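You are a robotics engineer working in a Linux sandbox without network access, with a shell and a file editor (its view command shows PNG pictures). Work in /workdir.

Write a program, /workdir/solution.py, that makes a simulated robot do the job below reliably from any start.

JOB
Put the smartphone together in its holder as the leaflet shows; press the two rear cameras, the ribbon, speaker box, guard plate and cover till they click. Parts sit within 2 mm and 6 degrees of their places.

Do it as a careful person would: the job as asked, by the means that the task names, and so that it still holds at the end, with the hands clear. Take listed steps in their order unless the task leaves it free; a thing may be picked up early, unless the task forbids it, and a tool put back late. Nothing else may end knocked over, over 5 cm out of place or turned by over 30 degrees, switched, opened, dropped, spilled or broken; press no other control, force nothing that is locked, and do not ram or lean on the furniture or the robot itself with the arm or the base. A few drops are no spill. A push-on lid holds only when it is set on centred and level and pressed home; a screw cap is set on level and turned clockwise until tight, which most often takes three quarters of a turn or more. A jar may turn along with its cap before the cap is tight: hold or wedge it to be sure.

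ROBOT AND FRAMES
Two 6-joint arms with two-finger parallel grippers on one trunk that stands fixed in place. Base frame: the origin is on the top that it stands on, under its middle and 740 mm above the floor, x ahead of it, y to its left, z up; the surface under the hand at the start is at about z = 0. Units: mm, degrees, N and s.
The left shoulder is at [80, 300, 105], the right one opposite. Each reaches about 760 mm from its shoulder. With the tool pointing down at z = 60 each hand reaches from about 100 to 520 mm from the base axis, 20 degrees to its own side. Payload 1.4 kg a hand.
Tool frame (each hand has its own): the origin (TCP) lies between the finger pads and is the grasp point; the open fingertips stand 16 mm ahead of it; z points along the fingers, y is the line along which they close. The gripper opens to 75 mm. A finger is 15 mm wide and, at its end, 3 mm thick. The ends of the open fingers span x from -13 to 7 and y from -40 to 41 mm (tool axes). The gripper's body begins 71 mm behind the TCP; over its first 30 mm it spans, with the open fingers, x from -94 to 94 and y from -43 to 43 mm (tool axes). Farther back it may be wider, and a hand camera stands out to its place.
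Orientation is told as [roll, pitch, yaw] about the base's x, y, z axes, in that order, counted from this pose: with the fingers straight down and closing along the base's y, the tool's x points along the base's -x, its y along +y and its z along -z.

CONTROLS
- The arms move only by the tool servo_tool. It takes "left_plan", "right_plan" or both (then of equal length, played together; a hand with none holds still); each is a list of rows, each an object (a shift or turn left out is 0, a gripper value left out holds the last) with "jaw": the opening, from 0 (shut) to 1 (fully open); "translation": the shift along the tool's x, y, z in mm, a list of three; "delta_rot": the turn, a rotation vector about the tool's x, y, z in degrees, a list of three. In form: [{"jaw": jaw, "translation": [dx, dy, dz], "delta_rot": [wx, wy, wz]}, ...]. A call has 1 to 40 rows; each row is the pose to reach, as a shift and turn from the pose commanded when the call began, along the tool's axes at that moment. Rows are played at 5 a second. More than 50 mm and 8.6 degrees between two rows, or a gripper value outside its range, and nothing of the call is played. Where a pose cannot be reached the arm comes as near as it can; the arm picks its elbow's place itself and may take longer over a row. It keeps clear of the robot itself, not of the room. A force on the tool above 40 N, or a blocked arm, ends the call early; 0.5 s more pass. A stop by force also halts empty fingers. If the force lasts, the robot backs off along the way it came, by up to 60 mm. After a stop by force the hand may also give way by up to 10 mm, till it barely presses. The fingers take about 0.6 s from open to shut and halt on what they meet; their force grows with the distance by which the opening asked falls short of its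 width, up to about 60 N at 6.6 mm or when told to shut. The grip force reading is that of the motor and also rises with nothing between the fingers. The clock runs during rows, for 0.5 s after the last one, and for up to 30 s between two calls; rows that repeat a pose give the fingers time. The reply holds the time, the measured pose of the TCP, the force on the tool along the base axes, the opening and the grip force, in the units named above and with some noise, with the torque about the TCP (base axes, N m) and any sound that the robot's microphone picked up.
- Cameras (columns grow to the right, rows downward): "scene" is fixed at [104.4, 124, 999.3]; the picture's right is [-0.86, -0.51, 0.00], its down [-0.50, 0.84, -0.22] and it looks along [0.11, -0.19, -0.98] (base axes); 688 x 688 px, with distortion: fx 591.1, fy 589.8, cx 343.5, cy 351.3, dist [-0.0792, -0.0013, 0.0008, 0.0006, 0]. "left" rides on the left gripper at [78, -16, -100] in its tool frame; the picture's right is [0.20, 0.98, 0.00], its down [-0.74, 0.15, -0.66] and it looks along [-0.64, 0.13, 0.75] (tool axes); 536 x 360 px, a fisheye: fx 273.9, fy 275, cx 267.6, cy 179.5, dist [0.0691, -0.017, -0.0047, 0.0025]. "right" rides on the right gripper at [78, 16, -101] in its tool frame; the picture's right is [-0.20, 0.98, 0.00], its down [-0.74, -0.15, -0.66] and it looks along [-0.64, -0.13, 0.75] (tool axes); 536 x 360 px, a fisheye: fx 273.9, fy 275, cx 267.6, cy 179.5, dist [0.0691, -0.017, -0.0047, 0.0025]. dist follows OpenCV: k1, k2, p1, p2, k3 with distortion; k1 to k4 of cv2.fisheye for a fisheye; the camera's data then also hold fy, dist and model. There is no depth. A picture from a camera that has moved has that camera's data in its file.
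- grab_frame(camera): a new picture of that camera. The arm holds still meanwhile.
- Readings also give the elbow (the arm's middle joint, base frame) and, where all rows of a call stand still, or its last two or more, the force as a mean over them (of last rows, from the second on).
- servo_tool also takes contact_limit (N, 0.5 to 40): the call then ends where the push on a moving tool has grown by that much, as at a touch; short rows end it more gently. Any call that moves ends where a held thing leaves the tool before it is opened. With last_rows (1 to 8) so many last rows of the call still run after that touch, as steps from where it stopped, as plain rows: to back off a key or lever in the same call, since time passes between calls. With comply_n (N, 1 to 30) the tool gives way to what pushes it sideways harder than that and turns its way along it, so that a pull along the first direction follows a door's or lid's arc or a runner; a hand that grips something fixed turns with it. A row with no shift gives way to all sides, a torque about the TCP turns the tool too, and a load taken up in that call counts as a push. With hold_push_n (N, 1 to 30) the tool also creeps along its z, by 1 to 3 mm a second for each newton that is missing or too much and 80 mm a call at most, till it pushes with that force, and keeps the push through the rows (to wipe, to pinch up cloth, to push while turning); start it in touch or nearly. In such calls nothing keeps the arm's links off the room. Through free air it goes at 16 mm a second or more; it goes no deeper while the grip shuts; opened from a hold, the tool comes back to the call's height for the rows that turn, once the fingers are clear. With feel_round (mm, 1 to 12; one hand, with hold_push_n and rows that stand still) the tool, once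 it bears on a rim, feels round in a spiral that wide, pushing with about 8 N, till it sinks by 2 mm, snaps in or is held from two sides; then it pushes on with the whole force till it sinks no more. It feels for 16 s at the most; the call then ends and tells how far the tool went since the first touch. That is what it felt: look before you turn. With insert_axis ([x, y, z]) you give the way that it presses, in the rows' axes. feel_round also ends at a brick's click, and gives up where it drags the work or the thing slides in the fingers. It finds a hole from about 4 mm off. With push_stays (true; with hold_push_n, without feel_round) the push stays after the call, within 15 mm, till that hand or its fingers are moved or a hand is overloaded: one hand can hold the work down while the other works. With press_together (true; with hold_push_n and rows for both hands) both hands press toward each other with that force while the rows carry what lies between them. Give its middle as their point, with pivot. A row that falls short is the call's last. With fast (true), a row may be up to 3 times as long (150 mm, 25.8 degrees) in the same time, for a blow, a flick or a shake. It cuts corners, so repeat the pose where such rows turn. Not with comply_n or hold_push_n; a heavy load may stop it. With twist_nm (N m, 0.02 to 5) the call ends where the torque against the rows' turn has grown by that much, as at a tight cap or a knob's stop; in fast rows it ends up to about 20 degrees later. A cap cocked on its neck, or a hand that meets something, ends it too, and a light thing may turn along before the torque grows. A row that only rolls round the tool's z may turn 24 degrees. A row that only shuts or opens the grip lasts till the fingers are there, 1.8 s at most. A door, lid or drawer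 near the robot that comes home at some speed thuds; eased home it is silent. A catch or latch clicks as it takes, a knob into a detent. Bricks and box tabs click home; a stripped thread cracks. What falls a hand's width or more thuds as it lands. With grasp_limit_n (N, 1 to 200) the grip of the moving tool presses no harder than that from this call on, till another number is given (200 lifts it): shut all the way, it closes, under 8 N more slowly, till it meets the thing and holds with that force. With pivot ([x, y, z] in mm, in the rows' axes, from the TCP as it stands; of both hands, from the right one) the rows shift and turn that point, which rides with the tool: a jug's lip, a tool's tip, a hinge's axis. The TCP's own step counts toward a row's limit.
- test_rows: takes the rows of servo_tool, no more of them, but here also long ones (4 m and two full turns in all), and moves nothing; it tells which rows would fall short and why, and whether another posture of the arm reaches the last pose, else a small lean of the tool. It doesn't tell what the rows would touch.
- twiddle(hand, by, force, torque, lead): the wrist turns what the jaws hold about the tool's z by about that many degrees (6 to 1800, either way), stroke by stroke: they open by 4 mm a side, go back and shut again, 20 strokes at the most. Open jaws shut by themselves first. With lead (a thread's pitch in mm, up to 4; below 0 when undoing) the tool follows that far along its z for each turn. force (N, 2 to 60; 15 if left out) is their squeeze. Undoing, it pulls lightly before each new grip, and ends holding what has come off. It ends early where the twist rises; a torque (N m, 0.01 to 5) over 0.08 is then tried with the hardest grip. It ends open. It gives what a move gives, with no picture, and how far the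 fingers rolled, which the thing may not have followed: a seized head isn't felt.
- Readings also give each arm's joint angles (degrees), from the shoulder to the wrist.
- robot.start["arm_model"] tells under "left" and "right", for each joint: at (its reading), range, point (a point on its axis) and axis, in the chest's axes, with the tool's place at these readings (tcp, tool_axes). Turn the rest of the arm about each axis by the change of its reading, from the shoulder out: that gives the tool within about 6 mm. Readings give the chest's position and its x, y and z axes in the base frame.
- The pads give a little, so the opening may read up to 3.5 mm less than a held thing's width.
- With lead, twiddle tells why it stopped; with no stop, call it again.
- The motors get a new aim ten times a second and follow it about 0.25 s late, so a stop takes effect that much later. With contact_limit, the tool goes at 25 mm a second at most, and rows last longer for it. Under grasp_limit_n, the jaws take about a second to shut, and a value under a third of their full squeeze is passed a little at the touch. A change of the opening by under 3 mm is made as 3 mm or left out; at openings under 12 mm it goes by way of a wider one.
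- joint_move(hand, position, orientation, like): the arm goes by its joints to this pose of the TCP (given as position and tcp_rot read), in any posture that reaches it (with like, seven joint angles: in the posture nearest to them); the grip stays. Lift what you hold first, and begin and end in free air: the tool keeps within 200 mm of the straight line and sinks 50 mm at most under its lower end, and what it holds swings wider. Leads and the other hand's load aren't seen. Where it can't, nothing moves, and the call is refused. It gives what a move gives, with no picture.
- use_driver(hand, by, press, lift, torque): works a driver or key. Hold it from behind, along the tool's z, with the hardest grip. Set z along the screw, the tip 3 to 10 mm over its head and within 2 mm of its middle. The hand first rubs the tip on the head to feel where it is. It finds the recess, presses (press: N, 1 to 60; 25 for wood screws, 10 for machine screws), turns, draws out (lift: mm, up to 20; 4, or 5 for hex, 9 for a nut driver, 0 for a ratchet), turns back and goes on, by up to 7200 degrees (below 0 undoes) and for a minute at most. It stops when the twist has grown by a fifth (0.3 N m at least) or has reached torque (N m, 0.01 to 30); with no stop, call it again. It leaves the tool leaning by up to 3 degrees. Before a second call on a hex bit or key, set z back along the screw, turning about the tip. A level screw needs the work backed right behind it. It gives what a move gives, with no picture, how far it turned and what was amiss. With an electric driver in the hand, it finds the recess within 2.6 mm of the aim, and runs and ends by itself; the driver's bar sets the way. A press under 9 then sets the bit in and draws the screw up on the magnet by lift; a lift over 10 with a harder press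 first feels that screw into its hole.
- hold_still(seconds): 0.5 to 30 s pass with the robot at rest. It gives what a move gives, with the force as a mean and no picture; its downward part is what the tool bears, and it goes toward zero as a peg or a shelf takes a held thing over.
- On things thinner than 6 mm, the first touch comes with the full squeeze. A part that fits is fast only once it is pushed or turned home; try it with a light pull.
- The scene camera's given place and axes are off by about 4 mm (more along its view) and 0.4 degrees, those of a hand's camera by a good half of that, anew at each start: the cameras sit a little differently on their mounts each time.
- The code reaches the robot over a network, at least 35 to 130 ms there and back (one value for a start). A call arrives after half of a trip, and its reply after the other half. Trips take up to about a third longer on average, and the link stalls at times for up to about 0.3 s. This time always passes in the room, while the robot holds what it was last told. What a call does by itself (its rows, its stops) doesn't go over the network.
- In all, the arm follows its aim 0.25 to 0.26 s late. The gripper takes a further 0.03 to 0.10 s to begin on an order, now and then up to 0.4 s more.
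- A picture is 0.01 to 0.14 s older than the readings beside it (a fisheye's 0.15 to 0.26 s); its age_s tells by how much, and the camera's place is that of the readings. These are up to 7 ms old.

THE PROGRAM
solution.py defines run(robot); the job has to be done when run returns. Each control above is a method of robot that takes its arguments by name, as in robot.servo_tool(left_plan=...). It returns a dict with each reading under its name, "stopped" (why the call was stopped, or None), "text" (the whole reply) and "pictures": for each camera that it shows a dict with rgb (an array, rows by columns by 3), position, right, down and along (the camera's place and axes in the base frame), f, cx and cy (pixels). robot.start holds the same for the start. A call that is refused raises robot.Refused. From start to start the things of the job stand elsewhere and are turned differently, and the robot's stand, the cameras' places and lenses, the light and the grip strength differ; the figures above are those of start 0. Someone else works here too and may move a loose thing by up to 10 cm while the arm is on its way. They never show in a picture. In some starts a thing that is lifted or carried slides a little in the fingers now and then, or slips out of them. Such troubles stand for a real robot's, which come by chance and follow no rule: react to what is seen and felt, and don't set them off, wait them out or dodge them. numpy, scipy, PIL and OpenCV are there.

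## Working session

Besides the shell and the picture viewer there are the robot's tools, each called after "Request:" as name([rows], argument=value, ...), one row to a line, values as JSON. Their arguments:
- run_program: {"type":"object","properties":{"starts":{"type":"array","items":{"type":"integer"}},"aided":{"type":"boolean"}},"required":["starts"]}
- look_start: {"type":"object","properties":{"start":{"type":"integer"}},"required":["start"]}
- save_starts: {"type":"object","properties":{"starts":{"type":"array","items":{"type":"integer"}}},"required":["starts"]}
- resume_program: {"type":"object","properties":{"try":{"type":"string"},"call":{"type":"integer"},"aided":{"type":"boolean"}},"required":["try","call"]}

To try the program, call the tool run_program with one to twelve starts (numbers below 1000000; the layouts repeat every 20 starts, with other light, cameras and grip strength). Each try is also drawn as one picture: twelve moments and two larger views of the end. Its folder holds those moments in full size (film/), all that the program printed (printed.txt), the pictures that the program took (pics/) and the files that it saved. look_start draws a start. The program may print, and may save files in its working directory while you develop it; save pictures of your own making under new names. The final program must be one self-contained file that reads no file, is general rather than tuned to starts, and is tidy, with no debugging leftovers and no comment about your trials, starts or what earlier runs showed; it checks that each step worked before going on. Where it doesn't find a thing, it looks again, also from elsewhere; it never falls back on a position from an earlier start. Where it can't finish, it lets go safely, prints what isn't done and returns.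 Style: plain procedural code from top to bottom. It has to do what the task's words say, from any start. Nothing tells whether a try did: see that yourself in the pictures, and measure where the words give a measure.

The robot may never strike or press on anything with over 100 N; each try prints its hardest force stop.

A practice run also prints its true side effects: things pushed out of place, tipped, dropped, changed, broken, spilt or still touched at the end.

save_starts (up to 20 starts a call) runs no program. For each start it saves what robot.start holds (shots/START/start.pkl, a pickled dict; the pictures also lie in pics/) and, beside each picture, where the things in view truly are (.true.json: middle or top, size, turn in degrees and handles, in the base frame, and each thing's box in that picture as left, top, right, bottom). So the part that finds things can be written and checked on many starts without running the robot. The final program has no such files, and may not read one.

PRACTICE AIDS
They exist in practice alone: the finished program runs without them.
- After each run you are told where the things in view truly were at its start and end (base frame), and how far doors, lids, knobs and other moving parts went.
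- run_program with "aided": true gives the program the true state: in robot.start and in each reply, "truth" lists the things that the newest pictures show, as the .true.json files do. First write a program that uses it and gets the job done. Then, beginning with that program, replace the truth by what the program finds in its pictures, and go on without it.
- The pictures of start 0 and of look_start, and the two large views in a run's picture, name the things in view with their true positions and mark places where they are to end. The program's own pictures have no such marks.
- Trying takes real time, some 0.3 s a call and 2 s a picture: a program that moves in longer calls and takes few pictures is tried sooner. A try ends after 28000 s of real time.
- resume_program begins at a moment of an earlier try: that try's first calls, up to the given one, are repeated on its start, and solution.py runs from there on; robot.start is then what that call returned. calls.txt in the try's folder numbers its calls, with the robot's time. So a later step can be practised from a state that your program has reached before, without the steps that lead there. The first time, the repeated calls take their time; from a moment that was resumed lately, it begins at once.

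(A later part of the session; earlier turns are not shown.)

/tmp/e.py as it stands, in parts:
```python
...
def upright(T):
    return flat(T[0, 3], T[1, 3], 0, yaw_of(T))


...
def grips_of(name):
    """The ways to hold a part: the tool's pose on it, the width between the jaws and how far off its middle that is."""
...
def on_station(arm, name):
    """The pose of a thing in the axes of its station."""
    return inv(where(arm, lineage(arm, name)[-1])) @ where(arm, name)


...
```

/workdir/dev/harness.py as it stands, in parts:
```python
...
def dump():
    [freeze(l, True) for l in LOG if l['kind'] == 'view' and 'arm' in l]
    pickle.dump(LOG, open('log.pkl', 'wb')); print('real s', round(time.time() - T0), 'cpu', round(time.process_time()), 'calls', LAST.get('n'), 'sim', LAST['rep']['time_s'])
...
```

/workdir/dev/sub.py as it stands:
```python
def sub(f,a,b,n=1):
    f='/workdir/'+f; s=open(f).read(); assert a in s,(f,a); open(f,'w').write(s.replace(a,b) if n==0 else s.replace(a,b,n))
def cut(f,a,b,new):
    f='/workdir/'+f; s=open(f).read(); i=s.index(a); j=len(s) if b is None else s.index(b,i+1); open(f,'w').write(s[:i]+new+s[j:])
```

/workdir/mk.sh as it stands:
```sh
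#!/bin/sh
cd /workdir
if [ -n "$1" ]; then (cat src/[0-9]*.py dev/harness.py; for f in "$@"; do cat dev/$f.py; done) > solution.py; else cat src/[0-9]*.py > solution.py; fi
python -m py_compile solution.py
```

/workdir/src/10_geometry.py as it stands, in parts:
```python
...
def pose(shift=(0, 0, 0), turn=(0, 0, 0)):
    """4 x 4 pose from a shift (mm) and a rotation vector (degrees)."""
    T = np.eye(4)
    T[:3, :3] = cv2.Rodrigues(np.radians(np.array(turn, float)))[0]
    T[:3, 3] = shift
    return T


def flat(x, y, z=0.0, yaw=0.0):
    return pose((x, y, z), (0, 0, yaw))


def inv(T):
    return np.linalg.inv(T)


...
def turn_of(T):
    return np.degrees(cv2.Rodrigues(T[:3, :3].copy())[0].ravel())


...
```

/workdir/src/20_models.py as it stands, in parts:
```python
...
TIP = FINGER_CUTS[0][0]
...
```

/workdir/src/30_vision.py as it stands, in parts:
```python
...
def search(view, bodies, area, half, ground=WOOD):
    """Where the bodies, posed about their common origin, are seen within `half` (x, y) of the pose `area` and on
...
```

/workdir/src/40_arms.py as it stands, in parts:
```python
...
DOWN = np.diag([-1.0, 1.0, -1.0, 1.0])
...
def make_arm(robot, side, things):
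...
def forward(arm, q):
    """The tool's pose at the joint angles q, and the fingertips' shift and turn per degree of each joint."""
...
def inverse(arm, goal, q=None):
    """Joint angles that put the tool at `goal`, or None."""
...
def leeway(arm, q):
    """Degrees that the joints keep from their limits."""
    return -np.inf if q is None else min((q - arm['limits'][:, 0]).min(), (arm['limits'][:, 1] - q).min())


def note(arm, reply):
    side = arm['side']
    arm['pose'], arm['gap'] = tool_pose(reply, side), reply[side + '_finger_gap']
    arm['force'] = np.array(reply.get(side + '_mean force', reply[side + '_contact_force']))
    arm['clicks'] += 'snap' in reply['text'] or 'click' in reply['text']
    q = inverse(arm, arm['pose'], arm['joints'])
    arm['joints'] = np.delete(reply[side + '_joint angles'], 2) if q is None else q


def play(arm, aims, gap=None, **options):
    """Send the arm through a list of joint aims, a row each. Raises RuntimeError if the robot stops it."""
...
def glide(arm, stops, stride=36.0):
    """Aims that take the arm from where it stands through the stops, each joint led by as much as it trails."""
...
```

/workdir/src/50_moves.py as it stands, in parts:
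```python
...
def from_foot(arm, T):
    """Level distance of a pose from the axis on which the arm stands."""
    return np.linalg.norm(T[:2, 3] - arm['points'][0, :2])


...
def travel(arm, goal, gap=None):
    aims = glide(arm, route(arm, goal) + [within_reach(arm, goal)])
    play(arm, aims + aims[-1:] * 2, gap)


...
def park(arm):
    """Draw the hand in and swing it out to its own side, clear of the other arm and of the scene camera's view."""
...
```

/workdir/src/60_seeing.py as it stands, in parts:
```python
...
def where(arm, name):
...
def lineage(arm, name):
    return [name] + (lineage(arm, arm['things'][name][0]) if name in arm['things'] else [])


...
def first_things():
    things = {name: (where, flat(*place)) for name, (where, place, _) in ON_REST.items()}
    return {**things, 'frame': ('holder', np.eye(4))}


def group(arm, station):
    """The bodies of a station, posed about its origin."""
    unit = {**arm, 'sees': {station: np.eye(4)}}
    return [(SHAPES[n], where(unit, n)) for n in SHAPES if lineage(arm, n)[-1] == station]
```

```bash
cd /workdir && cat > /tmp/b.py <<'E'
import sys; sys.path.insert(0,'/workdir/dev')
from lib import *
Ls=pickle.load(open('dev/layouts.pkl','rb'))
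class R: pass
def info(arm,base,target):
    T = upright(where(arm, lineage(arm, base)[-1])) @ on_station(arm, base) @ target; q=inverse(arm,T)
    return 'r%3.0f cam%3.0f lee %5.1f q %s'%(from_foot(arm,T),from_foot(arm,T@arm['mount']),leeway(arm,q),None if q is None else q.round().astype(int)), leeway(arm,q)
for n,name in [(2,'small camera'),(4,'rear cover'),(6,'motherboard'),(6,'link ribbon'),(7,'motherboard'),(7,'large camera'),(7,'guard plate'),(12,'link ribbon'),(15,'rear cover'),(18,'large camera'),(18,'link ribbon'),(18,'rear cover')]:
    r=R(); r.start=pickle.load(open(f'shots/{n}/start.pkl','rb')); things=first_things()
    arms=[make_arm(r,s,things) for s in ('left','right')]
    for a in arms: a['sees']={s:Ls[n,s] for s in ('holder','small rest','large rest','rear cover')}
    p=PARTS[name]; print(n,name)
    for g in grips_of(name):
        for a in arms:
            A,la=info(a,name,g['tool']); B,lb=info(a,p['base'],p['seat']@g['tool'])
            if min(la,lb)>-8: print('   ',a['side'],g['key'][1:],A,'|',B)
a=arms[0]
for r in (100,120,140,160,200,250,300,350,400,430,450,460,470,480,490,500):
    q=inverse(a,flat(60+r,300,28)@DOWN); print(r,None if q is None else q.round(1))
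E
python /tmp/b.py
```

```text
2 small camera
    left (0, 0) r133 cam165 lee  25.4 q [ 17 -32 149  63  90 -91] | r325 cam272 lee  31.0 q [ 42  21 102  57  90 -48]
    left (90, 0) r135 cam 58 lee  32.1 q [  2 -17 142  56  90 -16] | r326 cam277 lee  30.2 q [31 23 99 58 90 31]
    left (180, 0) r134 cam144 lee  29.9 q [-19 -23 145  58  90  53] | r323 cam385 lee  -0.5 q [ 29  10 116  54  90 119]
4 rear cover
    right (180, 35) r464 cam408 lee   6.4 q [35 61 38 82 90 29] | r408 cam337 lee  19.8 q [ 57  41  71  68  90 -33]
    right (180, 50) r451 cam397 lee  11.6 q [36 55 49 76 90 30] | r396 cam326 lee  21.9 q [ 55  38  76  66  90 -35]
6 motherboard
    left (90, 0) r286 cam256 lee  33.8 q [ 24  14 112  54  90  42] | r463 cam443 lee  10.1 q [55 54 48 78 90 55]
    left (270, 0) r283 cam330 lee  -5.6 q [  38    1  126   52   90 -124] | r461 cam492 lee   2.6 q [  65   40   72   67   90 -115]
6 link ribbon
    right (0, 0) r132 cam159 lee  27.6 q [-43 -26 147  59  90  65] | r262 cam324 lee   2.1 q [ 26  -3 130  53  90 116]
    right (180, 0) r131 cam148 lee  26.1 q [ -5 -29 149  60  90 -77] | r264 cam213 lee  34.2 q [ 42   8 118  54  90 -48]
7 motherboard
    left (90, 0) r416 cam348 lee  17.3 q [27 45 64 71 90 15] | r466 cam448 lee   9.4 q [56 55 46 79 90 56]
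7 large camera
    left (0, 0) r276 cam234 lee  33.8 q [ 47  10 116  54  90 -55] | r463 cam389 lee   3.4 q [ 60  61  34  85  90 -30]
    left (90, 0) r276 cam219 lee  33.0 q [ 35  13 112  55  90  23] | r462 cam439 lee   9.0 q [53 55 46 79 90 53]
    right (90, 0) r480 cam483 lee   6.7 q [58 57 42 81 90 70] | r329 cam287 lee  29.8 q [36 23 99 58 90 36]
7 guard plate
    left (0, 0) r443 cam398 lee  16.0 q [ 44  47  61  72  90 -58] | r454 cam379 lee   7.2 q [ 64  57  42  81  90 -26]
    left (90, 0) r444 cam385 lee  11.2 q [37 53 50 77 90 25] | r453 cam436 lee  12.7 q [56 51 54 75 90 56]
    right (90, 0) r471 cam447 lee   5.7 q [39 59 38 82 90 51] | r300 cam263 lee  32.4 q [ 38  17 107  56  90  38]
    right (180, 0) r472 cam399 lee  -1.8 q [ 46  67  23  90  90 -32] | r300 cam239 lee  32.5 q [ 49  17 108  55  90 -41]
12 link ribbon
    right (0, 0) r200 cam163 lee  35.8 q [-39  -3 131  52  90  33] | r300 cam367 lee  -6.5 q [ 35   4 122  53  90 125]
15 rear cover
    right (180, 35) r476 cam439 lee   2.9 q [43 65 30 85 90 43] | r326 cam263 lee  30.4 q [ 50  22 100  58  90 -40]
    right (180, 50) r466 cam431 lee   8.6 q [44 58 42 79 90 44] | r316 cam254 lee  31.3 q [ 48  20 103  57  90 -42]
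18 large camera
    left (0, 0) r114 cam110 lee  25.9 q [ 19 -31 148  62  90 -59] | r321 cam267 lee  31.0 q [ 42  20 103  57  90 -48]
    left (90, 0) r116 cam 52 lee  29.9 q [ -5 -22 144  58  90   7] | r321 cam274 lee  30.3 q [ 32  22 100  58  90  32]
    left (180, 0) r114 cam161 lee  23.2 q [-25 -35 150  65  90  77] | r318 cam381 lee  -0.7 q [ 29   9 117  54  90 119]
18 link ribbon
    right (180, 0) r145 cam100 lee  32.5 q [ 55 -18 143  55  90 -41] | r405 cam332 lee  19.5 q [ 61  41  70  68  90 -29]
18 rear cover
    right (180, 0) r388 cam449 lee  -0.4 q [ 70  24 100  56  90 118] | r423 cam351 lee  16.4 q [ 59  46  63  72  90 -31]
    right (180, -20) r377 cam436 lee   2.4 q [ 68  23 102  55  90 116] | r440 cam366 lee  12.1 q [ 60  51  53  76  90 -30]
    right (180, 20) r400 cam462 lee  -3.1 q [ 73  26  97  57  90 121] | r407 cam335 lee  19.7 q [ 58  41  71  68  90 -32]
    left (180, -35) r275 cam209 lee  35.9 q [ 63  15 113  52  90  15] | r318 cam385 lee  -7.7 q [ 36   8 118  53  90 126]
    right (180, -35) r370 cam427 lee   4.7 q [ 65  21 104  54  90 113] | r453 cam379 lee   7.9 q [ 61  56  44  80  90 -29]
    right (180, 35) r409 cam473 lee  -5.0 q [ 75  28  94  58  90 123] | r395 cam324 lee  21.8 q [ 57  38  76  66  90 -33]
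    left (180, -50) r289 cam222 lee  34.9 q [ 62  18 109  53  90  14] | r308 cam374 lee  -5.2 q [ 33   6 120  53  90 123]
    right (180, -50) r363 cam418 lee   7.0 q [ 63  20 106  54  90 111] | r466 cam391 lee   1.2 q [ 62  63  30  87  90 -28]
    right (180, 50) r418 cam483 lee  -6.8 q [ 77  30  92  59  90 125] | r383 cam313 lee  23.7 q [ 56  35  81  64  90 -34]
100 [ -0.  -26.4 147.   59.4  90.   -0. ]
120 [ -0.  -20.9 143.9  57.   90.   -0. ]
140 [ -0.  -15.7 140.5  55.1  90.   -0. ]
160 [ -0.  -10.8 136.9  53.9  90.   -0. ]
200 [ -0.   -1.6 128.8  52.7  90.   -0. ]
250 [ -0.    9.  117.5  53.5  90.   -0. ]
300 [ -0.   19.2 104.5  56.3  90.   -0. ]
350 [-0.  29.6 89.3 61.  90.  -0. ]
400 [-0.  41.3 70.5 68.3 90.  -0. ]
430 [-0.  49.9 55.4 74.7 90.  -0. ]
450 [-0.  57.5 41.3 81.1 90.  -0. ]
460 [-0.  63.3 30.3 86.4 90.  -0. ]
470 None
480 None
490 None
500 None
```

```bash
cd /workdir && cat > dev/t1.py <<'E'
def experiment(robot):
    things = first_things(); arms = [make_arm(robot, s, things) for s in ('left', 'right')]
    a = arms[0]; park(a); print(LAST['rep']['text'])
    rep = robot.grab_frame(camera='left'); print(rep.keys(), rep['text'])
    x, y = a['points'][0, :2]
    for z in (26, 66):
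      for roll in (0, 25, 50, 75, 100, -25, -50, -75, -100):
        start = forward(a, a['aim'])[0]; rs = list(range(200, 79, -10)); rows = []
        for r in rs:
            T = flat(x, y, 0, -10) @ flat(r, 0, z, roll) @ DOWN; s = inv(start) @ T
            rows.append({'translation': s[:3, 3].tolist(), 'delta_rot': turn_of(s).tolist()})
        rep = robot.r.test_rows(left_plan=rows)
        print(z, roll, [int(from_foot(a, flat(x, y, 0, -10) @ flat(r, 0, z, roll) @ DOWN @ a['mount'])) for r in rs], rep['text'][:500].replace('\n', ' | '))
E
./mk.sh t1
```

```text
(no output)
```

Request:
run_program(starts=[0])

```text
start 0: the program ran to its end; ended at 5 s after 21 calls; force stops 0; side effects: none; picture: runs/023_start0/film.png
truly, at the start (base frame, mm): ear speaker middle [290.0, 238.0, 13.0], turned -92.0 degrees; selfie camera middle [287.0, 183.0, 13.0], turned -92.0 degrees; coin motor middle [391.0, -366.0, 13.0], turned -90.0 degrees; motherboard middle [375.0, 221.0, 12.0], turned -92.0 degrees; socket board middle [306.0, -273.0, 13.0], turned -90.0 degrees; pouch battery middle [391.0, -282.0, 13.0], turned -90.0 degrees; finger reader middle [285.0, 128.0, 12.0], turned -92.0 degrees; large camera middle [224.0, 225.0, 15.0], turned -92.0 degrees; small camera middle [221.0, 150.0, 14.0], turned -92.0 degrees; link ribbon middle [236.0, -315.0, 10.0], turned -90.0 degrees; speaker box middle [306.0, -353.0, 12.0], turned -90.0 degrees; guard plate middle [369.0, 141.0, 12.0], turned -92.0 degrees; rear cover middle [433.0, -97.0, 4.0], turned 99.0 degrees; large parts rest middle [321.0, -315.0, 6.0], turned -90.0 degrees; green slim plug middle [395.0, 406.0, 4.0], turned -90.0 degrees; small parts rest middle [302.0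, 182.0, 6.0], turned -92.0 degrees
truly, at the end (base frame, mm): ear speaker middle [290.0, 238.0, 13.0], turned -92.0 degrees; selfie camera middle [287.0, 183.0, 13.0], turned -92.0 degrees; coin motor middle [391.0, -366.0, 13.0], turned -90.0 degrees; motherboard middle [375.0, 221.0, 12.0], turned -92.0 degrees; socket board middle [306.0, -273.0, 13.0], turned -90.0 degrees; pouch battery middle [391.0, -282.0, 13.0], turned -90.0 degrees; finger reader middle [285.0, 128.0, 12.0], turned -92.0 degrees; large camera middle [224.0, 225.0, 15.0], turned -92.0 degrees; small camera middle [221.0, 150.0, 14.0], turned -92.0 degrees; link ribbon middle [236.0, -315.0, 10.0], turned -90.0 degrees; speaker box middle [306.0, -353.0, 12.0], turned -90.0 degrees; guard plate middle [369.0, 141.0, 12.0], turned -92.0 degrees; rear cover middle [433.0, -97.0, 4.0], turned 99.0 degrees; large parts rest middle [321.0, -315.0, 6.0], turned -90.0 degrees; green dock lead middle [290.0, 425.0, 2.0]; yellow dock lead middle [290.0, 514.0, 2.0]
)
26 -100 [213, 203, 194, 185, 176, 167, 158, 150, 142, 133, 126, 118, 111] left hand would fall short: row 8, 9, 10, 11, 12, 13 (row 8: the arm would meet the robot's body; short by 4.0 mm and 0.0 degrees; no clear posture reaches the last pose from here)
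66 0 [122, 113, 103, 93, 83, 73, 63, 54, 44, 35, 27, 20, 16] left hand would fall short: row 8, 9, 10, 11, 12, 13 (row 8: the arm would meet the robot's body; short by 11.0 mm and 0.0 degrees; no clear posture reaches the last pose from here; it does with the tool turned by [25.0, 17.0, 0.0] degrees about the base axes)
66 25 [144, 134, 125, 116, 107, 98, 89, 81, 73, 66, 59, 54, 50] every row is in reach
66 50 [176, 167, 158, 149, 141, 132, 124, 116, 108, 100, 93, 87, 82] left hand would fall short: row 11, 12, 13 (row 11: the arm would meet the robot's body; short by 8.0 mm and 0.0 degrees; no clear posture reaches the last pose from here)
66 75 [211, 201, 192, 183, 174, 165, 157, 148, 140, 132, 124, 116, 109] left hand would fall short: row 9, 10, 11, 12, 13 (row 9: the arm would meet the robot's body; short by 6.0 mm and 0.0 degrees; no clear posture reaches the last pose from here)
66 100 [241, 231, 222, 212, 203, 194, 185, 175, 166, 158, 149, 140, 132] left hand would fall short: row 9, 10, 11, 12, 13 (row 9: the arm would meet the robot's body; short by 9.0 mm and 0.0 degrees; no clear posture reaches the last pose from here)
66 -25 [123, 113, 103, 94, 84, 74, 64, 55, 46, 37, 28, 22, 18] left hand would fall short: row 8, 9, 10, 11, 12, 13 (row 8: the arm would meet the robot's body; short by 9.0 mm and 0.0 degrees; no clear posture reaches the last pose from here; it does with the tool turned by [-25.0, 17.0, 0.0] degrees about the base axes)
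66 -50 [145, 136, 127, 118, 109, 100, 91, 83, 75, 68, 61, 56, 52] left hand would fall short: row 11, 12, 13 (row 11: the arm would meet the robot's body; short by 9.0 mm and 0.0 degrees; no clear posture reaches the last pose from here)
66 -75 [178, 169, 160, 151, 143, 134, 126, 117, 110, 102, 95, 89, 83] left hand would fall short: row 9, 10, 11, 12, 13 (row 9: the arm would meet the robot's body; short by 6.0 mm and 0.0 degrees; no clear posture reaches the last pose from here)
66 -100 [213, 203, 194, 185, 176, 167, 158, 150, 142, 133, 126, 118, 111] left hand would fall short: row 9, 10, 11, 12, 13 (row 9: the arm would meet the robot's body; short by 8.0 mm and 0.0 degrees; no clear posture reaches the last pose from here)
real s 9 cpu 0 calls 3 sim 4.2
```

```bash
cd /workdir && cut -c1-230 runs/023*/printed.txt
```

```text
time_s: 4.2
left_position: [177.2, 470.1, 128.4]
left_tcp_rot: [0.4, 0.7, 54.6]
left_contact_force: [-2.1, -1.1, -1.2]
left_torque: [0.0, 0.03, -0.07]
left_finger_gap: 75.0
left_finger_force: 0.1
left_joint angles: [-55.0, -4.1, 0.0, 107.9, 76.8, 90.4, -0.4]
left_elbow: [61.0, 301.2, 368.0]
right_position: [398.5, -294.7, 121.9]
right_tcp_rot: [0.7, 1.1, -0.3]
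right_contact_force: [0.4, 0.0, -0.3]
right_torque: [0.0, 0.02, 0.03]
right_finger_gap: 75.0
right_finger_force: 0.1
right_joint angles: [0.5, 25.9, 0.0, 73.6, 81.6, 89.3, 0.8]
right_elbow: [195.1, -298.9, 342.0]
chest position: [0.0, -0.1, 104.9]
chest axes: [[1.0, 0.0, 0.0], [0.0, 1.0, 0.0], [0.0, 0.0, 1.0]]
dict_keys(['stopped', 'text', 'taken', 'pictures']) taken
26 0 [122, 113, 103, 93, 83, 73, 63, 54, 44, 35, 27, 20, 16] left hand would fall short: row 6, 7, 8, 9, 10, 11, 12, 13 (row 6: the arm would meet the robot's body; short by 13.0 mm and 0.0 degrees; no clear posture reaches the la
26 25 [144, 134, 125, 116, 107, 98, 89, 81, 73, 66, 59, 54, 50] left hand would fall short: row 11, 12, 13 (row 11: the arm would meet the robot's body; short by 11.0 mm and 0.0 degrees; no clear posture reaches the last pose from
26 50 [176, 167, 158, 149, 141, 132, 124, 116, 108, 100, 93, 87, 82] left hand would fall short: row 11, 12, 13 (row 11: the arm would meet the robot's body; short by 8.0 mm and 0.0 degrees; no clear posture reaches the last pose 
26 75 [211, 201, 192, 183, 174, 165, 157, 148, 140, 132, 124, 116, 109] left hand would fall short: row 9, 10, 11, 12, 13 (row 9: the arm would meet the robot's body; short by 10.0 mm and 0.0 degrees; no clear posture reaches the 
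26 100 [241, 231, 222, 212, 203, 194, 185, 175, 166, 158, 149, 140, 132] left hand would fall short: row 8, 9, 10, 11, 12, 13 (row 8: the arm would meet the robot's body; short by 5.0 mm and 0.0 degrees; no clear posture reaches t
26 -25 [123, 113, 103, 94, 84, 74, 64, 55, 46, 37, 28, 22, 18] left hand would fall short: row 6, 7, 8, 9, 10, 11, 12, 13 (row 6: the arm would meet the robot's body; short by 10.0 mm and 0.0 degrees; no clear posture reaches the 
26 -50 [145, 136, 127, 118, 109, 100, 91, 83, 75, 68, 61, 56, 52] left hand would fall short: row 11, 12, 13 (row 11: the arm would meet the robot's body; short by 13.0 mm and 0.0 degrees; no clear posture reaches the last pose fr
26 -75 [178, 169, 160, 151, 143, 134, 126, 117, 110, 102, 95, 89, 83] left hand would fall short: row 9, 10, 11, 12, 13 (row 9: the arm would meet the robot's body; short by 9.0 mm and 0.0 degrees; no clear posture reaches the las
26 -100 [213, 203, 194, 185, 176, 167, 158, 150, 142, 133, 126, 118, 111] left hand would fall short: row 8, 9, 10, 11, 12, 13 (row 8: the arm would meet the robot's body; short by 4.0 mm and 0.0 degrees; no clear posture reaches 
66 0 [122, 113, 103, 93, 83, 73, 63, 54, 44, 35, 27, 20, 16] left hand would fall short: row 8, 9, 10, 11, 12, 13 (row 8: the arm would meet the robot's body; short by 11.0 mm and 0.0 degrees; no clear posture reaches the last pos
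66 25 [144, 134, 125, 116, 107, 98, 89, 81, 73, 66, 59, 54, 50] every row is in reach
66 50 [176, 167, 158, 149, 141, 132, 124, 116, 108, 100, 93, 87, 82] left hand would fall short: row 11, 12, 13 (row 11: the arm would meet the robot's body; short by 8.0 mm and 0.0 degrees; no clear posture reaches the last pose 
66 75 [211, 201, 192, 183, 174, 165, 157, 148, 140, 132, 124, 116, 109] left hand would fall short: row 9, 10, 11, 12, 13 (row 9: the arm would meet the robot's body; short by 6.0 mm and 0.0 degrees; no clear posture reaches the l
66 100 [241, 231, 222, 212, 203, 194, 185, 175, 166, 158, 149, 140, 132] left hand would fall short: row 9, 10, 11, 12, 13 (row 9: the arm would meet the robot's body; short by 9.0 mm and 0.0 degrees; no clear posture reaches the 
66 -25 [123, 113, 103, 94, 84, 74, 64, 55, 46, 37, 28, 22, 18] left hand would fall short: row 8, 9, 10, 11, 12, 13 (row 8: the arm would meet the robot's body; short by 9.0 mm and 0.0 degrees; no clear posture reaches the last po
66 -50 [145, 136, 127, 118, 109, 100, 91, 83, 75, 68, 61, 56, 52] left hand would fall short: row 11, 12, 13 (row 11: the arm would meet the robot's body; short by 9.0 mm and 0.0 degrees; no clear posture reaches the last pose fro
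66 -75 [178, 169, 160, 151, 143, 134, 126, 117, 110, 102, 95, 89, 83] left hand would fall short: row 9, 10, 11, 12, 13 (row 9: the arm would meet the robot's body; short by 6.0 mm and 0.0 degrees; no clear posture reaches the las
66 -100 [213, 203, 194, 185, 176, 167, 158, 150, 142, 133, 126, 118, 111] left hand would fall short: row 9, 10, 11, 12, 13 (row 9: the arm would meet the robot's body; short by 8.0 mm and 0.0 degrees; no clear posture reaches the
real s 9 cpu 0 calls 3 sim 4.2
```

```bash
cd /workdir && python - <<'E'
import sys; sys.path.insert(0,'/workdir/dev')
from sub import *
sub('src/60_seeing.py',"    note(arm, reply)\n    return view_of","    arm['clicks'] += clicked(reply)\n    return view_of")
sub('src/40_arms.py',"    arm['clicks'] += 'snap' in reply['text'] or 'click' in reply['text']\n","    arm['clicks'] += clicked(reply)\n")
sub('src/40_arms.py',"def note(","def clicked(reply):\n    return 'snap' in reply['text'] or 'click' in reply['text']\n\n\ndef note(")
E
cat > dev/t1.py <<'E'
import re
def experiment(robot):
    things = first_things(); arms = [make_arm(robot, s, things) for s in ('left', 'right')]; out = []
    for a, heading in ((arms[0], -10), (arms[1], 40)):
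      x, y = a['points'][0, :2]
      travel(a, flat(x, y, 0, heading) @ flat(230, 0, 100) @ DOWN)
      for pitch in (0, -10, -20, 10):
        for roll in range(-105, 106, 15):
          start = forward(a, a['aim'])[0]; rs = list(range(210, 59, -5)); rows = []
          Ts = [flat(x, y, 0, heading) @ flat(r, 0, 13, roll) @ DOWN @ pose(turn=(0, pitch, 0)) @ pose((0, 0, -TIP)) for r in rs]
          for T in Ts:
            s = inv(start) @ T; rows.append({'translation': s[:3, 3].tolist(), 'delta_rot': turn_of(s).tolist()})
          rep = robot.r.test_rows(**{a['side'] + '_plan': rows}); m = re.search(r'row (\d+): ([^;]*)', rep['text'])
          k = int(m.group(1)) - 1 if m else len(rs) - 1
          out.append((a['side'], pitch, roll, rs[k], Ts[k], Ts[max(k - 1, 0)], m and m.group(2)))
    print(rep.keys())
    pickle.dump(out, open('near.pkl', 'wb'))
    a = arms[0]; x, y = a['points'][0, :2]
    q = inverse(a, flat(x, y, 0, -10) @ flat(110, 0, 80) @ DOWN)
    try: play(a, glide(a, [q]))
    except RuntimeError as e: print('stop', e)
    print(LAST['rep']['text'], LAST['rep'].keys())
E
./mk.sh t1
```

```text
(no output)
```

Request:
run_program(starts=[0], aided=true)

```text
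start 0: the program ran to its end; ended at 12 s after 123 calls; force stops 0; side effects: none; picture: runs/024_start0/film.png
truly, at the start (base frame, mm): ear speaker middle [290.0, 238.0, 13.0], turned -92.0 degrees; selfie camera middle [287.0, 183.0, 13.0], turned -92.0 degrees; coin motor middle [391.0, -366.0, 13.0], turned -90.0 degrees; motherboard middle [375.0, 221.0, 12.0], turned -92.0 degrees; socket board middle [306.0, -273.0, 13.0], turned -90.0 degrees; pouch battery middle [391.0, -282.0, 13.0], turned -90.0 degrees; finger reader middle [285.0, 128.0, 12.0], turned -92.0 degrees; large camera middle [224.0, 225.0, 15.0], turned -92.0 degrees; small camera middle [221.0, 150.0, 14.0], turned -92.0 degrees; link ribbon middle [236.0, -315.0, 10.0], turned -90.0 degrees; speaker box middle [306.0, -353.0, 12.0], turned -90.0 degrees; guard plate middle [369.0, 141.0, 12.0], turned -92.0 degrees; rear cover middle [433.0, -97.0, 4.0], turned 99.0 degrees; large parts rest middle [321.0, -315.0, 6.0], turned -90.0 degrees; green slim plug middle [395.0, 406.0, 4.0], turned -90.0 degrees; small parts rest middle [302.0, 182.0, 6.0], turned -92.0 degrees
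truly, at the end (base frame, mm): ear speaker middle [290.0, 238.0, 13.0], turned -92.0 degrees; selfie camera middle [287.0, 183.0, 13.0], turned -92.0 degrees; coin motor middle [391.0, -366.0, 13.0], turned -90.0 degrees; motherboard middle [375.0, 221.0, 12.0], turned -92.0 degrees; socket board middle [306.0, -273.0, 13.0], turned -90.0 degrees; pouch battery middle [391.0, -282.0, 13.0], turned -90.0 degrees; finger reader middle [285.0, 128.0, 12.0], turned -92.0 degrees; large camera middle [224.0, 225.0, 15.0], turned -92.0 degrees; small camera middle [221.0, 150.0, 14.0], turned -92.0 degrees; link ribbon middle [236.0, -315.0, 10.0], turned -90.0 degrees; speaker box middle [306.0, -353.0, 12.0], turned -90.0 degrees; guard plate middle [369.0, 141.0, 12.0], turned -92.0 degrees; rear cover middle [433.0, -97.0, 4.0], turned 99.0 degrees; smartphone frame middle [293.0, -40.0, 12.0], turned -90.0 degrees; small parts rest middle [302.0, 182.0, 6.0], turned -92.0 degrees; green dock lead middle [290.0, 425.0, 2.0]
dict_keys(['stopped', 'text', 'right hand would fall short', 'truth', 'pictures'])
   [3] left hand out of reach, approached as far as the arm can: row 6 (row 6: the arm would meet the robot's body; short by 18.0 mm and 0.0 degrees)
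time_s: 12.1
left_position: [184.1, 277.5, 82.2]
left_tcp_rot: [0.0, 0.5, -9.9]
left_contact_force: [2.6, 1.2, 2.0]
left_torque: [0.02, -0.04, -0.01]
left_finger_gap: 75.0
left_finger_force: 0.0
left_joint angles: [10.1, -22.0, 0.0, 132.0, 70.4, 90.0, 0.3]
left_elbow: [-18.1, 314.0, 349.9]
left hand out of reach, approached as far as the arm can: row 6 (row 6: the arm would meet the robot's body; short by 18.0 mm and 0.0 degrees)
right_position: [233.5, -150.1, 99.0]
right_tcp_rot: [0.0, 0.3, 40.8]
right_contact_force: [4.0, 2.7, 2.2]
right_torque: [0.01, 0.09, -0.03]
right_finger_gap: 75.0
right_finger_force: 0.0
right_joint angles: [40.8, 0.9, 0.0, 109.7, 69.7, 90.0, 0.1]
right_elbow: [78.2, -284.0, 369.1]
left joints allow a turn about the tool's z of: [0.0, -90.0]
chest position: [0.0, -0.1, 104.9]
chest axes: [[1.0, 0.0, 0.0], [0.0, 1.0, 0.0], [0.0, 0.0, 1.0]] dict_keys(['stopped', 'text', 'time_s', 'left_position', 'left_tcp_rot', 'left_contact_force', 'left_torque', 'left_finger_gap', 'left_finger_force', 'left_joint angles', 'left_elbow', 'left hand out of reach, approached as far as the arm can', 'right_position', 'right_tcp_rot', 'right_contact_force', 'right_torque', 'right_finger_gap', 'right_finger_force', 'right_joint angles', 'right_elbow', "left joints allow a turn about the tool's z of", 'chest position', 'chest axes', 'truth', 'pictures'])
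real s 57 cpu 1 calls 3 sim 12.1
```

```bash
cd /workdir && cat > /tmp/b.py <<'E'
import sys; sys.path.insert(0,'/workdir/dev')
from lib import *
class R: pass
r=R(); r.start=pickle.load(open(f'shots/0/start.pkl','rb')); arms={s:make_arm(r,s,{}) for s in ('left','right')}
for side,pitch,roll,rr,T,Tok,why in pickle.load(open(glob.glob('runs/024*/near.pkl')[0],'rb')):
    a=arms[side]; q=inverse(a,T)
    W=inv(a['tool'])@pose(a['points'][5]); 
    print(side[0],pitch,roll,rr,'cam %.0f wrist %.0f'%(from_foot(a,T@a['mount']),from_foot(a,T@W)),q.round().astype(int) if q is not None else None,why and why[-12:])
E
python /tmp/b.py | pr -2 -t -w 170; python - <<'E'
import json,glob
for n in (2,18,6,7,12,4,15):
    t={}
    for f in glob.glob(f'/workdir/shots/{n}/pics/*.true.json'):
        d=json.load(open(f))
        for x in (d if isinstance(d,list) else d.get('things',[])): t[x['name']]=x
    print(n,[(k[:12],v.get('middle'),v.get('turn')) for k,v in t.items() if k in ('large camera','small camera','link ribbon','rear cover','smartphone frame')])
E
```

```text
l 0 -105 130 cam 156 wrist 126 [ 30 -32 150  62	 90 -85] robot's body		     r 0 -105 130 cam 180 wrist 126 [ 20 -32 150  62  90  85] robot's body
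l 0 -90 125 cam 134 wrist 133 [ 29 -30 149  61	90 -71] robot's body		     r 0 -90 125 cam 161 wrist 133 [ 21 -30 149	 61  90	 71] robot's body
l 0 -75 125 cam 114 wrist 143 [ 27 -27 147  60	90 -58] robot's body		     r 0 -75 125 cam 144 wrist 143 [ 23 -27 147	 60  90	 58] robot's body
l 0 -60 115 cam 86 wrist 142 [ 26 -27 147  60  90 -44] robot's body		     r 0 -60 115 cam 117 wrist 142 [ 24 -27 147	 60  90	 44] robot's body
l 0 -45 115 cam 65 wrist 149 [ 22 -25 146  59  90 -33] robot's body		     r 0 -45 95 cam 83 wrist 130 [ 26 -31 149  62  90  31] robot's body
l 0 -30 150 cam 78 wrist 189 [ 17 -14 140  55  90 -23] robot's body		     r 0 -30 80 cam 56 wrist 120 [ 29 -33 150  63  90  19] robot's body
l 0 -15 160 cam 80 wrist 203 [ 13 -11 137  54  90 -12] robot's body		     r 0 -15 125 cam 64 wrist 168 [ 36 -20 143	57  90	11] robot's body
l 0 0 155 cam 79 wrist 199 [ 10 -12 138	 54  90	  0] robot's body		     r 0 0 155 cam 78 wrist 199 [ 40 -12 138  54  90   0] robot's body
l 0 15 125 cam 65 wrist 168 [  6 -20 143  57  90  11] robot's body		     r 0 15 160 cam 80 wrist 203 [ 43 -11 137  54  90 -12] robot's body
l 0 30 80 cam 57 wrist 120 [ -1 -33 150	 63  90	 19] robot's body		     r 0 30 150 cam 79 wrist 189 [ 47 -14 140  55  90 -23] robot's body
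l 0 45 95 cam 84 wrist 130 [ -4 -30 149	 62  90	 31] robot's body		     r 0 45 120 cam 70 wrist 154 [ 52 -24 145  58  90 -33] robot's body
l 0 60 115 cam 118 wrist 142 [ -6 -27 147  60  90  44] robot's body		     r 0 60 120 cam 90 wrist 147 [ 55 -26 147  59  90 -45] robot's body
l 0 75 125 cam 144 wrist 143 [ -7 -27 147  60  90  58] robot's body		     r 0 75 125 cam 115 wrist 143 [ 57 -27 147	60  90 -58] robot's body
l 0 90 125 cam 161 wrist 132 [ -9 -30 149  61  90  71] robot's body		     r 0 90 135 cam 143 wrist 142 [ 58 -27 147	60  90 -72] robot's body
l 0 105 130 cam 181 wrist 126 [-10 -32 150  62	90  85] robot's body		     r 0 105 140 cam 166 wrist 135 [ 58 -29 148	 61  90 -87] robot's body
l -10 -105 130 cam 170 wrist 127 [  15	-31  148   65	80 -100] robot's body	     r -10 -105 130 cam 192 wrist 127 [ 35 -31 148  65 100 100] robot's body
l -10 -90 125 cam 146 wrist 126 [ 15 -32 149  63  80 -84] robot's body		     r -10 -90 125 cam 171 wrist 126 [ 35 -33 149  63 100  84] robot's body
l -10 -75 130 cam 126 wrist 136 [ 15 -31 148  59  81 -70] robot's body		     r -10 -75 130 cam 155 wrist 136 [ 35 -31 148  60  99  70] robot's body
l -10 -60 125 cam 98 wrist 135 [ 14 -33 149  58	 82 -55] robot's body		     r -10 -60 125 cam 128 wrist 135 [ 36 -33 149  58  98  55] robot's body
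l -10 -45 125 cam 73 wrist 138 [ 14 -33 149  56	 83 -41] robot's body		     r -10 -45 115 cam 98 wrist 128 [ 36 -36 150  58  97  41] robot's body
l -10 -30 165 cam 81 wrist 181 [ 12 -21 143  49	 85 -28] robot's body		     r -10 -30 110 cam 70 wrist 126 [ 37 -37 151  58  95  27] robot's body
l -10 -15 180 cam 83 wrist 197 [ 11 -17 141  47	 88 -14] robot's body		     r -10 -15 150 cam 72 wrist 167 [ 39 -25 146  50  92  14] robot's body
l -10 0 180 cam 85 wrist 198 [ 10 -17 141  47  90   0] robot's body		     r -10 0 180 cam 84 wrist 198 [ 40 -17 141	47  90	 0] robot's body
l -10 15 145 cam 69 wrist 162 [	 9 -27 146  51	92  14] robot's body		     r -10 15 180 cam 83 wrist 197 [ 41 -17 141	 47  88 -14] robot's body
l -10 30 110 cam 71 wrist 126 [	 7 -37 151  57	95  27] robot's body		     r -10 30 165 cam 81 wrist 181 [ 42 -21 143	 49  85 -28] robot's body
l -10 45 110 cam 96 wrist 123 [	 6 -37 151  59	97  40] robot's body		     r -10 45 125 cam 74 wrist 138 [ 44 -33 149	 56  83 -41] robot's body
l -10 60 125 cam 129 wrist 135 [  5 -33 149  58	 98  55] robot's body		     r -10 60 125 cam 99 wrist 135 [ 44 -33 149	 58  82 -55] robot's body
l -10 75 130 cam 155 wrist 136 [  5 -31 148  60	 99  70] robot's body		     r -10 75 130 cam 127 wrist 136 [ 45 -31 148  60  81 -70] robot's body
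l -10 90 125 cam 171 wrist 126 [  5 -33 149  63 100  84] robot's body		     r -10 90 130 cam 150 wrist 131 [ 45 -31 148  62  80 -85] robot's body
l -10 105 130 cam 193 wrist 126 [  5 -31 148  65 100 100] robot's body		     r -10 105 130 cam 171 wrist 127 [	45  -31	 148   65   80 -100] robot's body
l -20 -105 130 cam 183 wrist 133 [   2	-26  146   68	72 -115] robot's body	     r -20 -105 130 cam 204 wrist 132 [ 48 -26 146  68 108 115] robot's body
l -20 -90 125 cam 157 wrist 125 [   1  -30  148	  66   70 -100] robot's body	     r -20 -90 125 cam 180 wrist 125 [ 49 -30 148  66 110 100] robot's body
l -20 -75 130 cam 135 wrist 128 [  1 -33 149  62  70 -84] robot's body		     r -20 -75 130 cam 162 wrist 128 [ 49 -33 149  62 110  84] robot's body
l -20 -60 130 cam 108 wrist 126 [  2 -36 151  58  71 -67] robot's body		     r -20 -60 135 cam 140 wrist 131 [ 48 -35 150  57 109  67] robot's body
l -20 -45 120 cam 74 wrist 114 [  2 -43 153  58	 74 -51] robot's body		     r -20 -45 125 cam 107 wrist 119 [ 48 -41 153  56 106  51] robot's body
l -20 -30 175 cam 81 wrist 168 [  6 -29 148  44	 79 -32] robot's body		     r -20 -30 120 cam 76 wrist 113 [ 46 -46 154  55 102  34] robot's body
l -20 -15 200 cam 88 wrist 192 [  8 -23 145  39	 84 -16] robot's body		     r -20 -15 170 cam 78 wrist 162 [ 42 -32 150  43  96  16] robot's body
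l -20 0 200 cam 88 wrist 191 [ 10 -24 146  38  90   0] robot's body		     r -20 0 200 cam 88 wrist 191 [ 40 -24 146	38  90	 0] robot's body
l -20 15 170 cam 79 wrist 162 [ 12 -32 150  43	96  16] robot's body		     r -20 15 200 cam 88 wrist 192 [ 38 -23 145	 39  84 -16] robot's body
l -20 30 115 cam 75 wrist 108 [ 16 -48 154  57 102  34] robot's body		     r -20 30 175 cam 82 wrist 168 [ 36 -29 148	 44  79 -32] robot's body
l -20 45 125 cam 108 wrist 119 [ 18 -41 153  56 106  51] robot's body		     r -20 45 125 cam 77 wrist 119 [ 32 -41 153	 56  74 -51] robot's body
l -20 60 130 cam 138 wrist 126 [ 18 -36 151  58 109  67] robot's body		     r -20 60 130 cam 109 wrist 126 [ 32 -36 151  58  71 -67] robot's body
l -20 75 130 cam 163 wrist 128 [ 19 -33 149  62 110  84] robot's body		     r -20 75 130 cam 136 wrist 128 [ 31 -33 149  62  70 -84] robot's body
l -20 90 125 cam 181 wrist 125 [ 19 -30 148  66 110 100] robot's body		     r -20 90 125 cam 158 wrist 125 [  31  -30	148   66   70 -100] robot's body
l -20 105 130 cam 204 wrist 132 [ 18 -26 146  68 108 115] robot's body		     r -20 105 130 cam 184 wrist 132 [	32  -26	 146   68   72 -115] robot's body
l 10 -105 130 cam 142 wrist 130 [ 43 -28 150  61 100 -72] robot's body		     r 10 -105 130 cam 168 wrist 130 [	7 -28 150  61  81  72] robot's body
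l 10 -90 120 cam 118 wrist 138 [ 42 -24 148  61	 98 -58] robot's body		     r 10 -90 125 cam 152 wrist 143 [  9 -23 148  60  81  59] robot's body
l 10 -75 115 cam 99 wrist 149 [ 38 -20 146  61	97 -46] robot's body		     r 10 -75 115 cam 129 wrist 148 [ 12 -20 146  61  83  46] robot's body
l 10 -60 100 cam 71 wrist 147 [ 35 -20 146  62	96 -34] robot's body		     r 10 -60 100 cam 102 wrist 147 [ 15 -20 146  62  84  34] robot's body
l 10 -45 120 cam 74 wrist 175 [ 27 -12 141  60	95 -28] robot's body		     r 10 -45 75 cam 69 wrist 133 [ 18 -23 148	65  86	22] robot's body
l 10 -30 135 cam 79 wrist 198 [ 21  -7 136  60	93 -19] robot's body		     r 10 -30 75 cam 53 wrist 139 [ 25 -22 147	64  87	15] robot's body
l 10 -15 135 cam 76 wrist 202 [ 15  -6 135  60	92 -10] robot's body		     r 10 -15 110 cam 66 wrist 177 [ 34 -11 140	 61  88	  9] robot's body
l 10 0 130 cam 75 wrist 199 [ 10  -6 136  60  90   0] robot's body		     r 10 0 135 cam 79 wrist 204 [ 40  -5 135  60  90	0] robot's body
l 10 15 105 cam 62 wrist 172 [	4 -13 141  61  88   9] robot's body		     r 10 15 140 cam 81 wrist 207 [ 45	-4 134	60  92 -10] robot's body
l 10 30 75 cam 54 wrist 139 [ -5 -22 147  64  87  15] robot's body		     r 10 30 135 cam 79 wrist 198 [ 51	-7 137	60  93 -19] robot's body
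l 10 45 75 cam 69 wrist 133 [-12 -23 148  65  86  22] robot's body		     r 10 45 115 cam 70 wrist 171 [ 57 -14 142	61  95 -27] robot's body
l 10 60 100 cam 103 wrist 147 [-15 -20 146  62	84  34] robot's body		     r 10 60 120 cam 89 wrist 165 [ 62 -15 143	60  96 -37] robot's body
l 10 75 115 cam 130 wrist 148 [-18 -20 146  61	83  46] robot's body		     r 10 75 130 cam 113 wrist 162 [ 66 -17 144	 59  98 -49] robot's body
l 10 90 125 cam 152 wrist 143 [-21 -23 148  60	81  59] robot's body		     r 10 90 140 cam 137 wrist 156 [ 68 -20 146	 59  99 -62] robot's body
l 10 105 130 cam 168 wrist 130 [-23 -28 150  61	 81  72] robot's body		     r 10 105 155 cam 166 wrist 152 [ 68 -22 147  57 100 -77] robot's body
2 [('large camera', None, None), ('small camera', None, None), ('link ribbon', None, None), ('rear cover', None, None)]
18 [('large camera', None, None), ('small camera', None, None), ('link ribbon', None, None), ('rear cover', None, None)]
6 [('large camera', None, None), ('small camera', None, None), ('link ribbon', None, None), ('rear cover', None, None)]
7 [('large camera', None, None), ('small camera', None, None), ('link ribbon', None, None), ('rear cover', None, None)]
12 [('large camera', None, None), ('small camera', None, None), ('link ribbon', None, None), ('rear cover', None, None)]
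4 [('large camera', None, None), ('small camera', None, None), ('link ribbon', None, None), ('rear cover', None, None)]
15 [('large camera', None, None), ('small camera', None, None), ('link ribbon', None, None), ('rear cover', None, None)]
```

```bash
cd /workdir && head -c 700 shots/18/pics/000_scene.true.json; echo; python - <<'E'
import json,glob,pickle,numpy as np
L=pickle.load(open('/workdir/dev/layouts.pkl','rb'))
for n in range(20):
    t={}
    for f in glob.glob(f'/workdir/shots/{n}/pics/*.true.json'):
        d=json.load(open(f))
        for x in (d if isinstance(d,list) else d.get('things',[])): t[x['name']]=x
    print(n,[(k[:7],[int(a) for a in (v.get('middle_mm') or v.get('centre') or [y for kk,y in v.items() if 'middle' in kk or 'cent' in kk][0])[:2]],[y for kk,y in v.items() if 'turn' in kk or 'yaw' in kk]) for k,v in t.items() if k in ('large camera','small parts rest','large parts rest','rear cover','smartphone frame')])
E
```

```text
{"time_s": 0.0, "things": [{"name": "ear speaker", "centre": [230.0, 349.0, 13.0], "size": [8.0, 14.0, 3.0], "yaw": -79.0, "tilt": 0, "foot_top_z": [11.0, 14.0], "box": [265, 189, 273, 197]}, {"name": "selfie camera", "centre": [241.0, 295.0, 13.0], "size": [8.0, 8.0, 3.0], "yaw": -79.0, "tilt": 0, "foot_top_z": [11.0, 14.0]}, {"name": "coin motor", "centre": [324.0, -226.0, 13.0], "size": [10.0, 10.0, 3.0], "yaw": -82.0, "tilt": 0, "foot_top_z": [11.0, 14.0], "box": [506, 420, 512, 426]}, {"name": "motherboard", "centre": [317.0, 353.0, 12.0], "size": [32.0, 61.0, 3.0], "yaw": -79.0, "tilt": 0, "foot_top_z": [11.0, 14.0], "box": [290, 157, 325, 183]}, {"name": "socket board", "centre": [226
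0 [('large c', [224, 225], [-92.0]), ('rear co', [433, -97], [99.0]), ('large p', [321, -315], [-90.0]), ('small p', [302, 182], [-92.0])]
1 [('large c', [239, 249], [-92.0]), ('rear co', [462, -71], [100.0]), ('large p', [309, -296], [-88.0]), ('small p', [318, 205], [-92.0])]
2 [('large c', [210, 368], [-107.0]), ('rear co', [394, 46], [-79.0]), ('small p', [275, 306], [-107.0]), ('large p', [269, -193], [-85.0])]
3 [('large c', [134, 98], [-60.0]), ('rear co', [418, -168], [84.0])]
4 [('large c', [220, 320], [-83.0]), ('rear co', [445, -10], [-176.0]), ('small p', [304, 291], [-83.0]), ('large p', [268, -199], [-73.0])]
5 [('large c', [209, 40], [-110.0]), ('rear co', [381, -254], [-24.0])]
6 [('large c', [159, 101], [-70.0]), ('rear co', [142, -173], [-79.0])]
7 [('large c', [284, 145], [-98.0]), ('rear co', [427, -131], [39.0])]
8 [('large c', [152, 50], [-89.0]), ('rear co', [415, -255], [-88.0])]
9 [('large c', [217, 217], [-75.0]), ('rear co', [441, -83], [-85.0]), ('large p', [316, -296], [-87.0]), ('small p', [305, 198], [-75.0])]
10 [('large c', [153, 4], [-67.0]), ('rear co', [427, -212], [156.0])]
11 [('large c', [227, 258], [-88.0]), ('rear co', [436, -27], [-97.0]), ('large p', [347, -301], [-107.0]), ('small p', [308, 221], [-88.0])]
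12 [('large c', [252, 222], [-98.0]), ('rear co', [432, -79], [34.0]), ('large p', [296, -366], [-73.0])]
13 [('large c', [152, -23], [-66.0]), ('rear co', [378, -268], [-93.0])]
14 [('large c', [158, 214], [-84.0]), ('rear co', [459, -27], [-79.0]), ('large p', [359, -331], [-98.0])]
15 [('large c', [289, 251], [-83.0]), ('rear co', [419, 52], [177.0]), ('large p', [337, -304], [-112.0]), ('small p', [373, 220], [-83.0])]
16 [('large c', [252, 231], [-66.0]), ('rear co', [446, -69], [-78.0]), ('large p', [357, -270], [-86.0]), ('small p', [341, 228], [-66.0])]
17 [('large c', [245, 272], [-112.0]), ('rear co', [459, -27], [-101.0]), ('large p', [320, -290], [-66.0]), ('small p', [305, 205], [-112.0])]
18 [('large c', [169, 322], [-79.0]), ('rear co', [146, 89], [130.0]), ('small p', [255, 298], [-79.0]), ('large p', [247, -184], [-82.0])]
19 [('large c', [116, 13], [-59.0]), ('rear co', [448, -240], [-92.0])]
```

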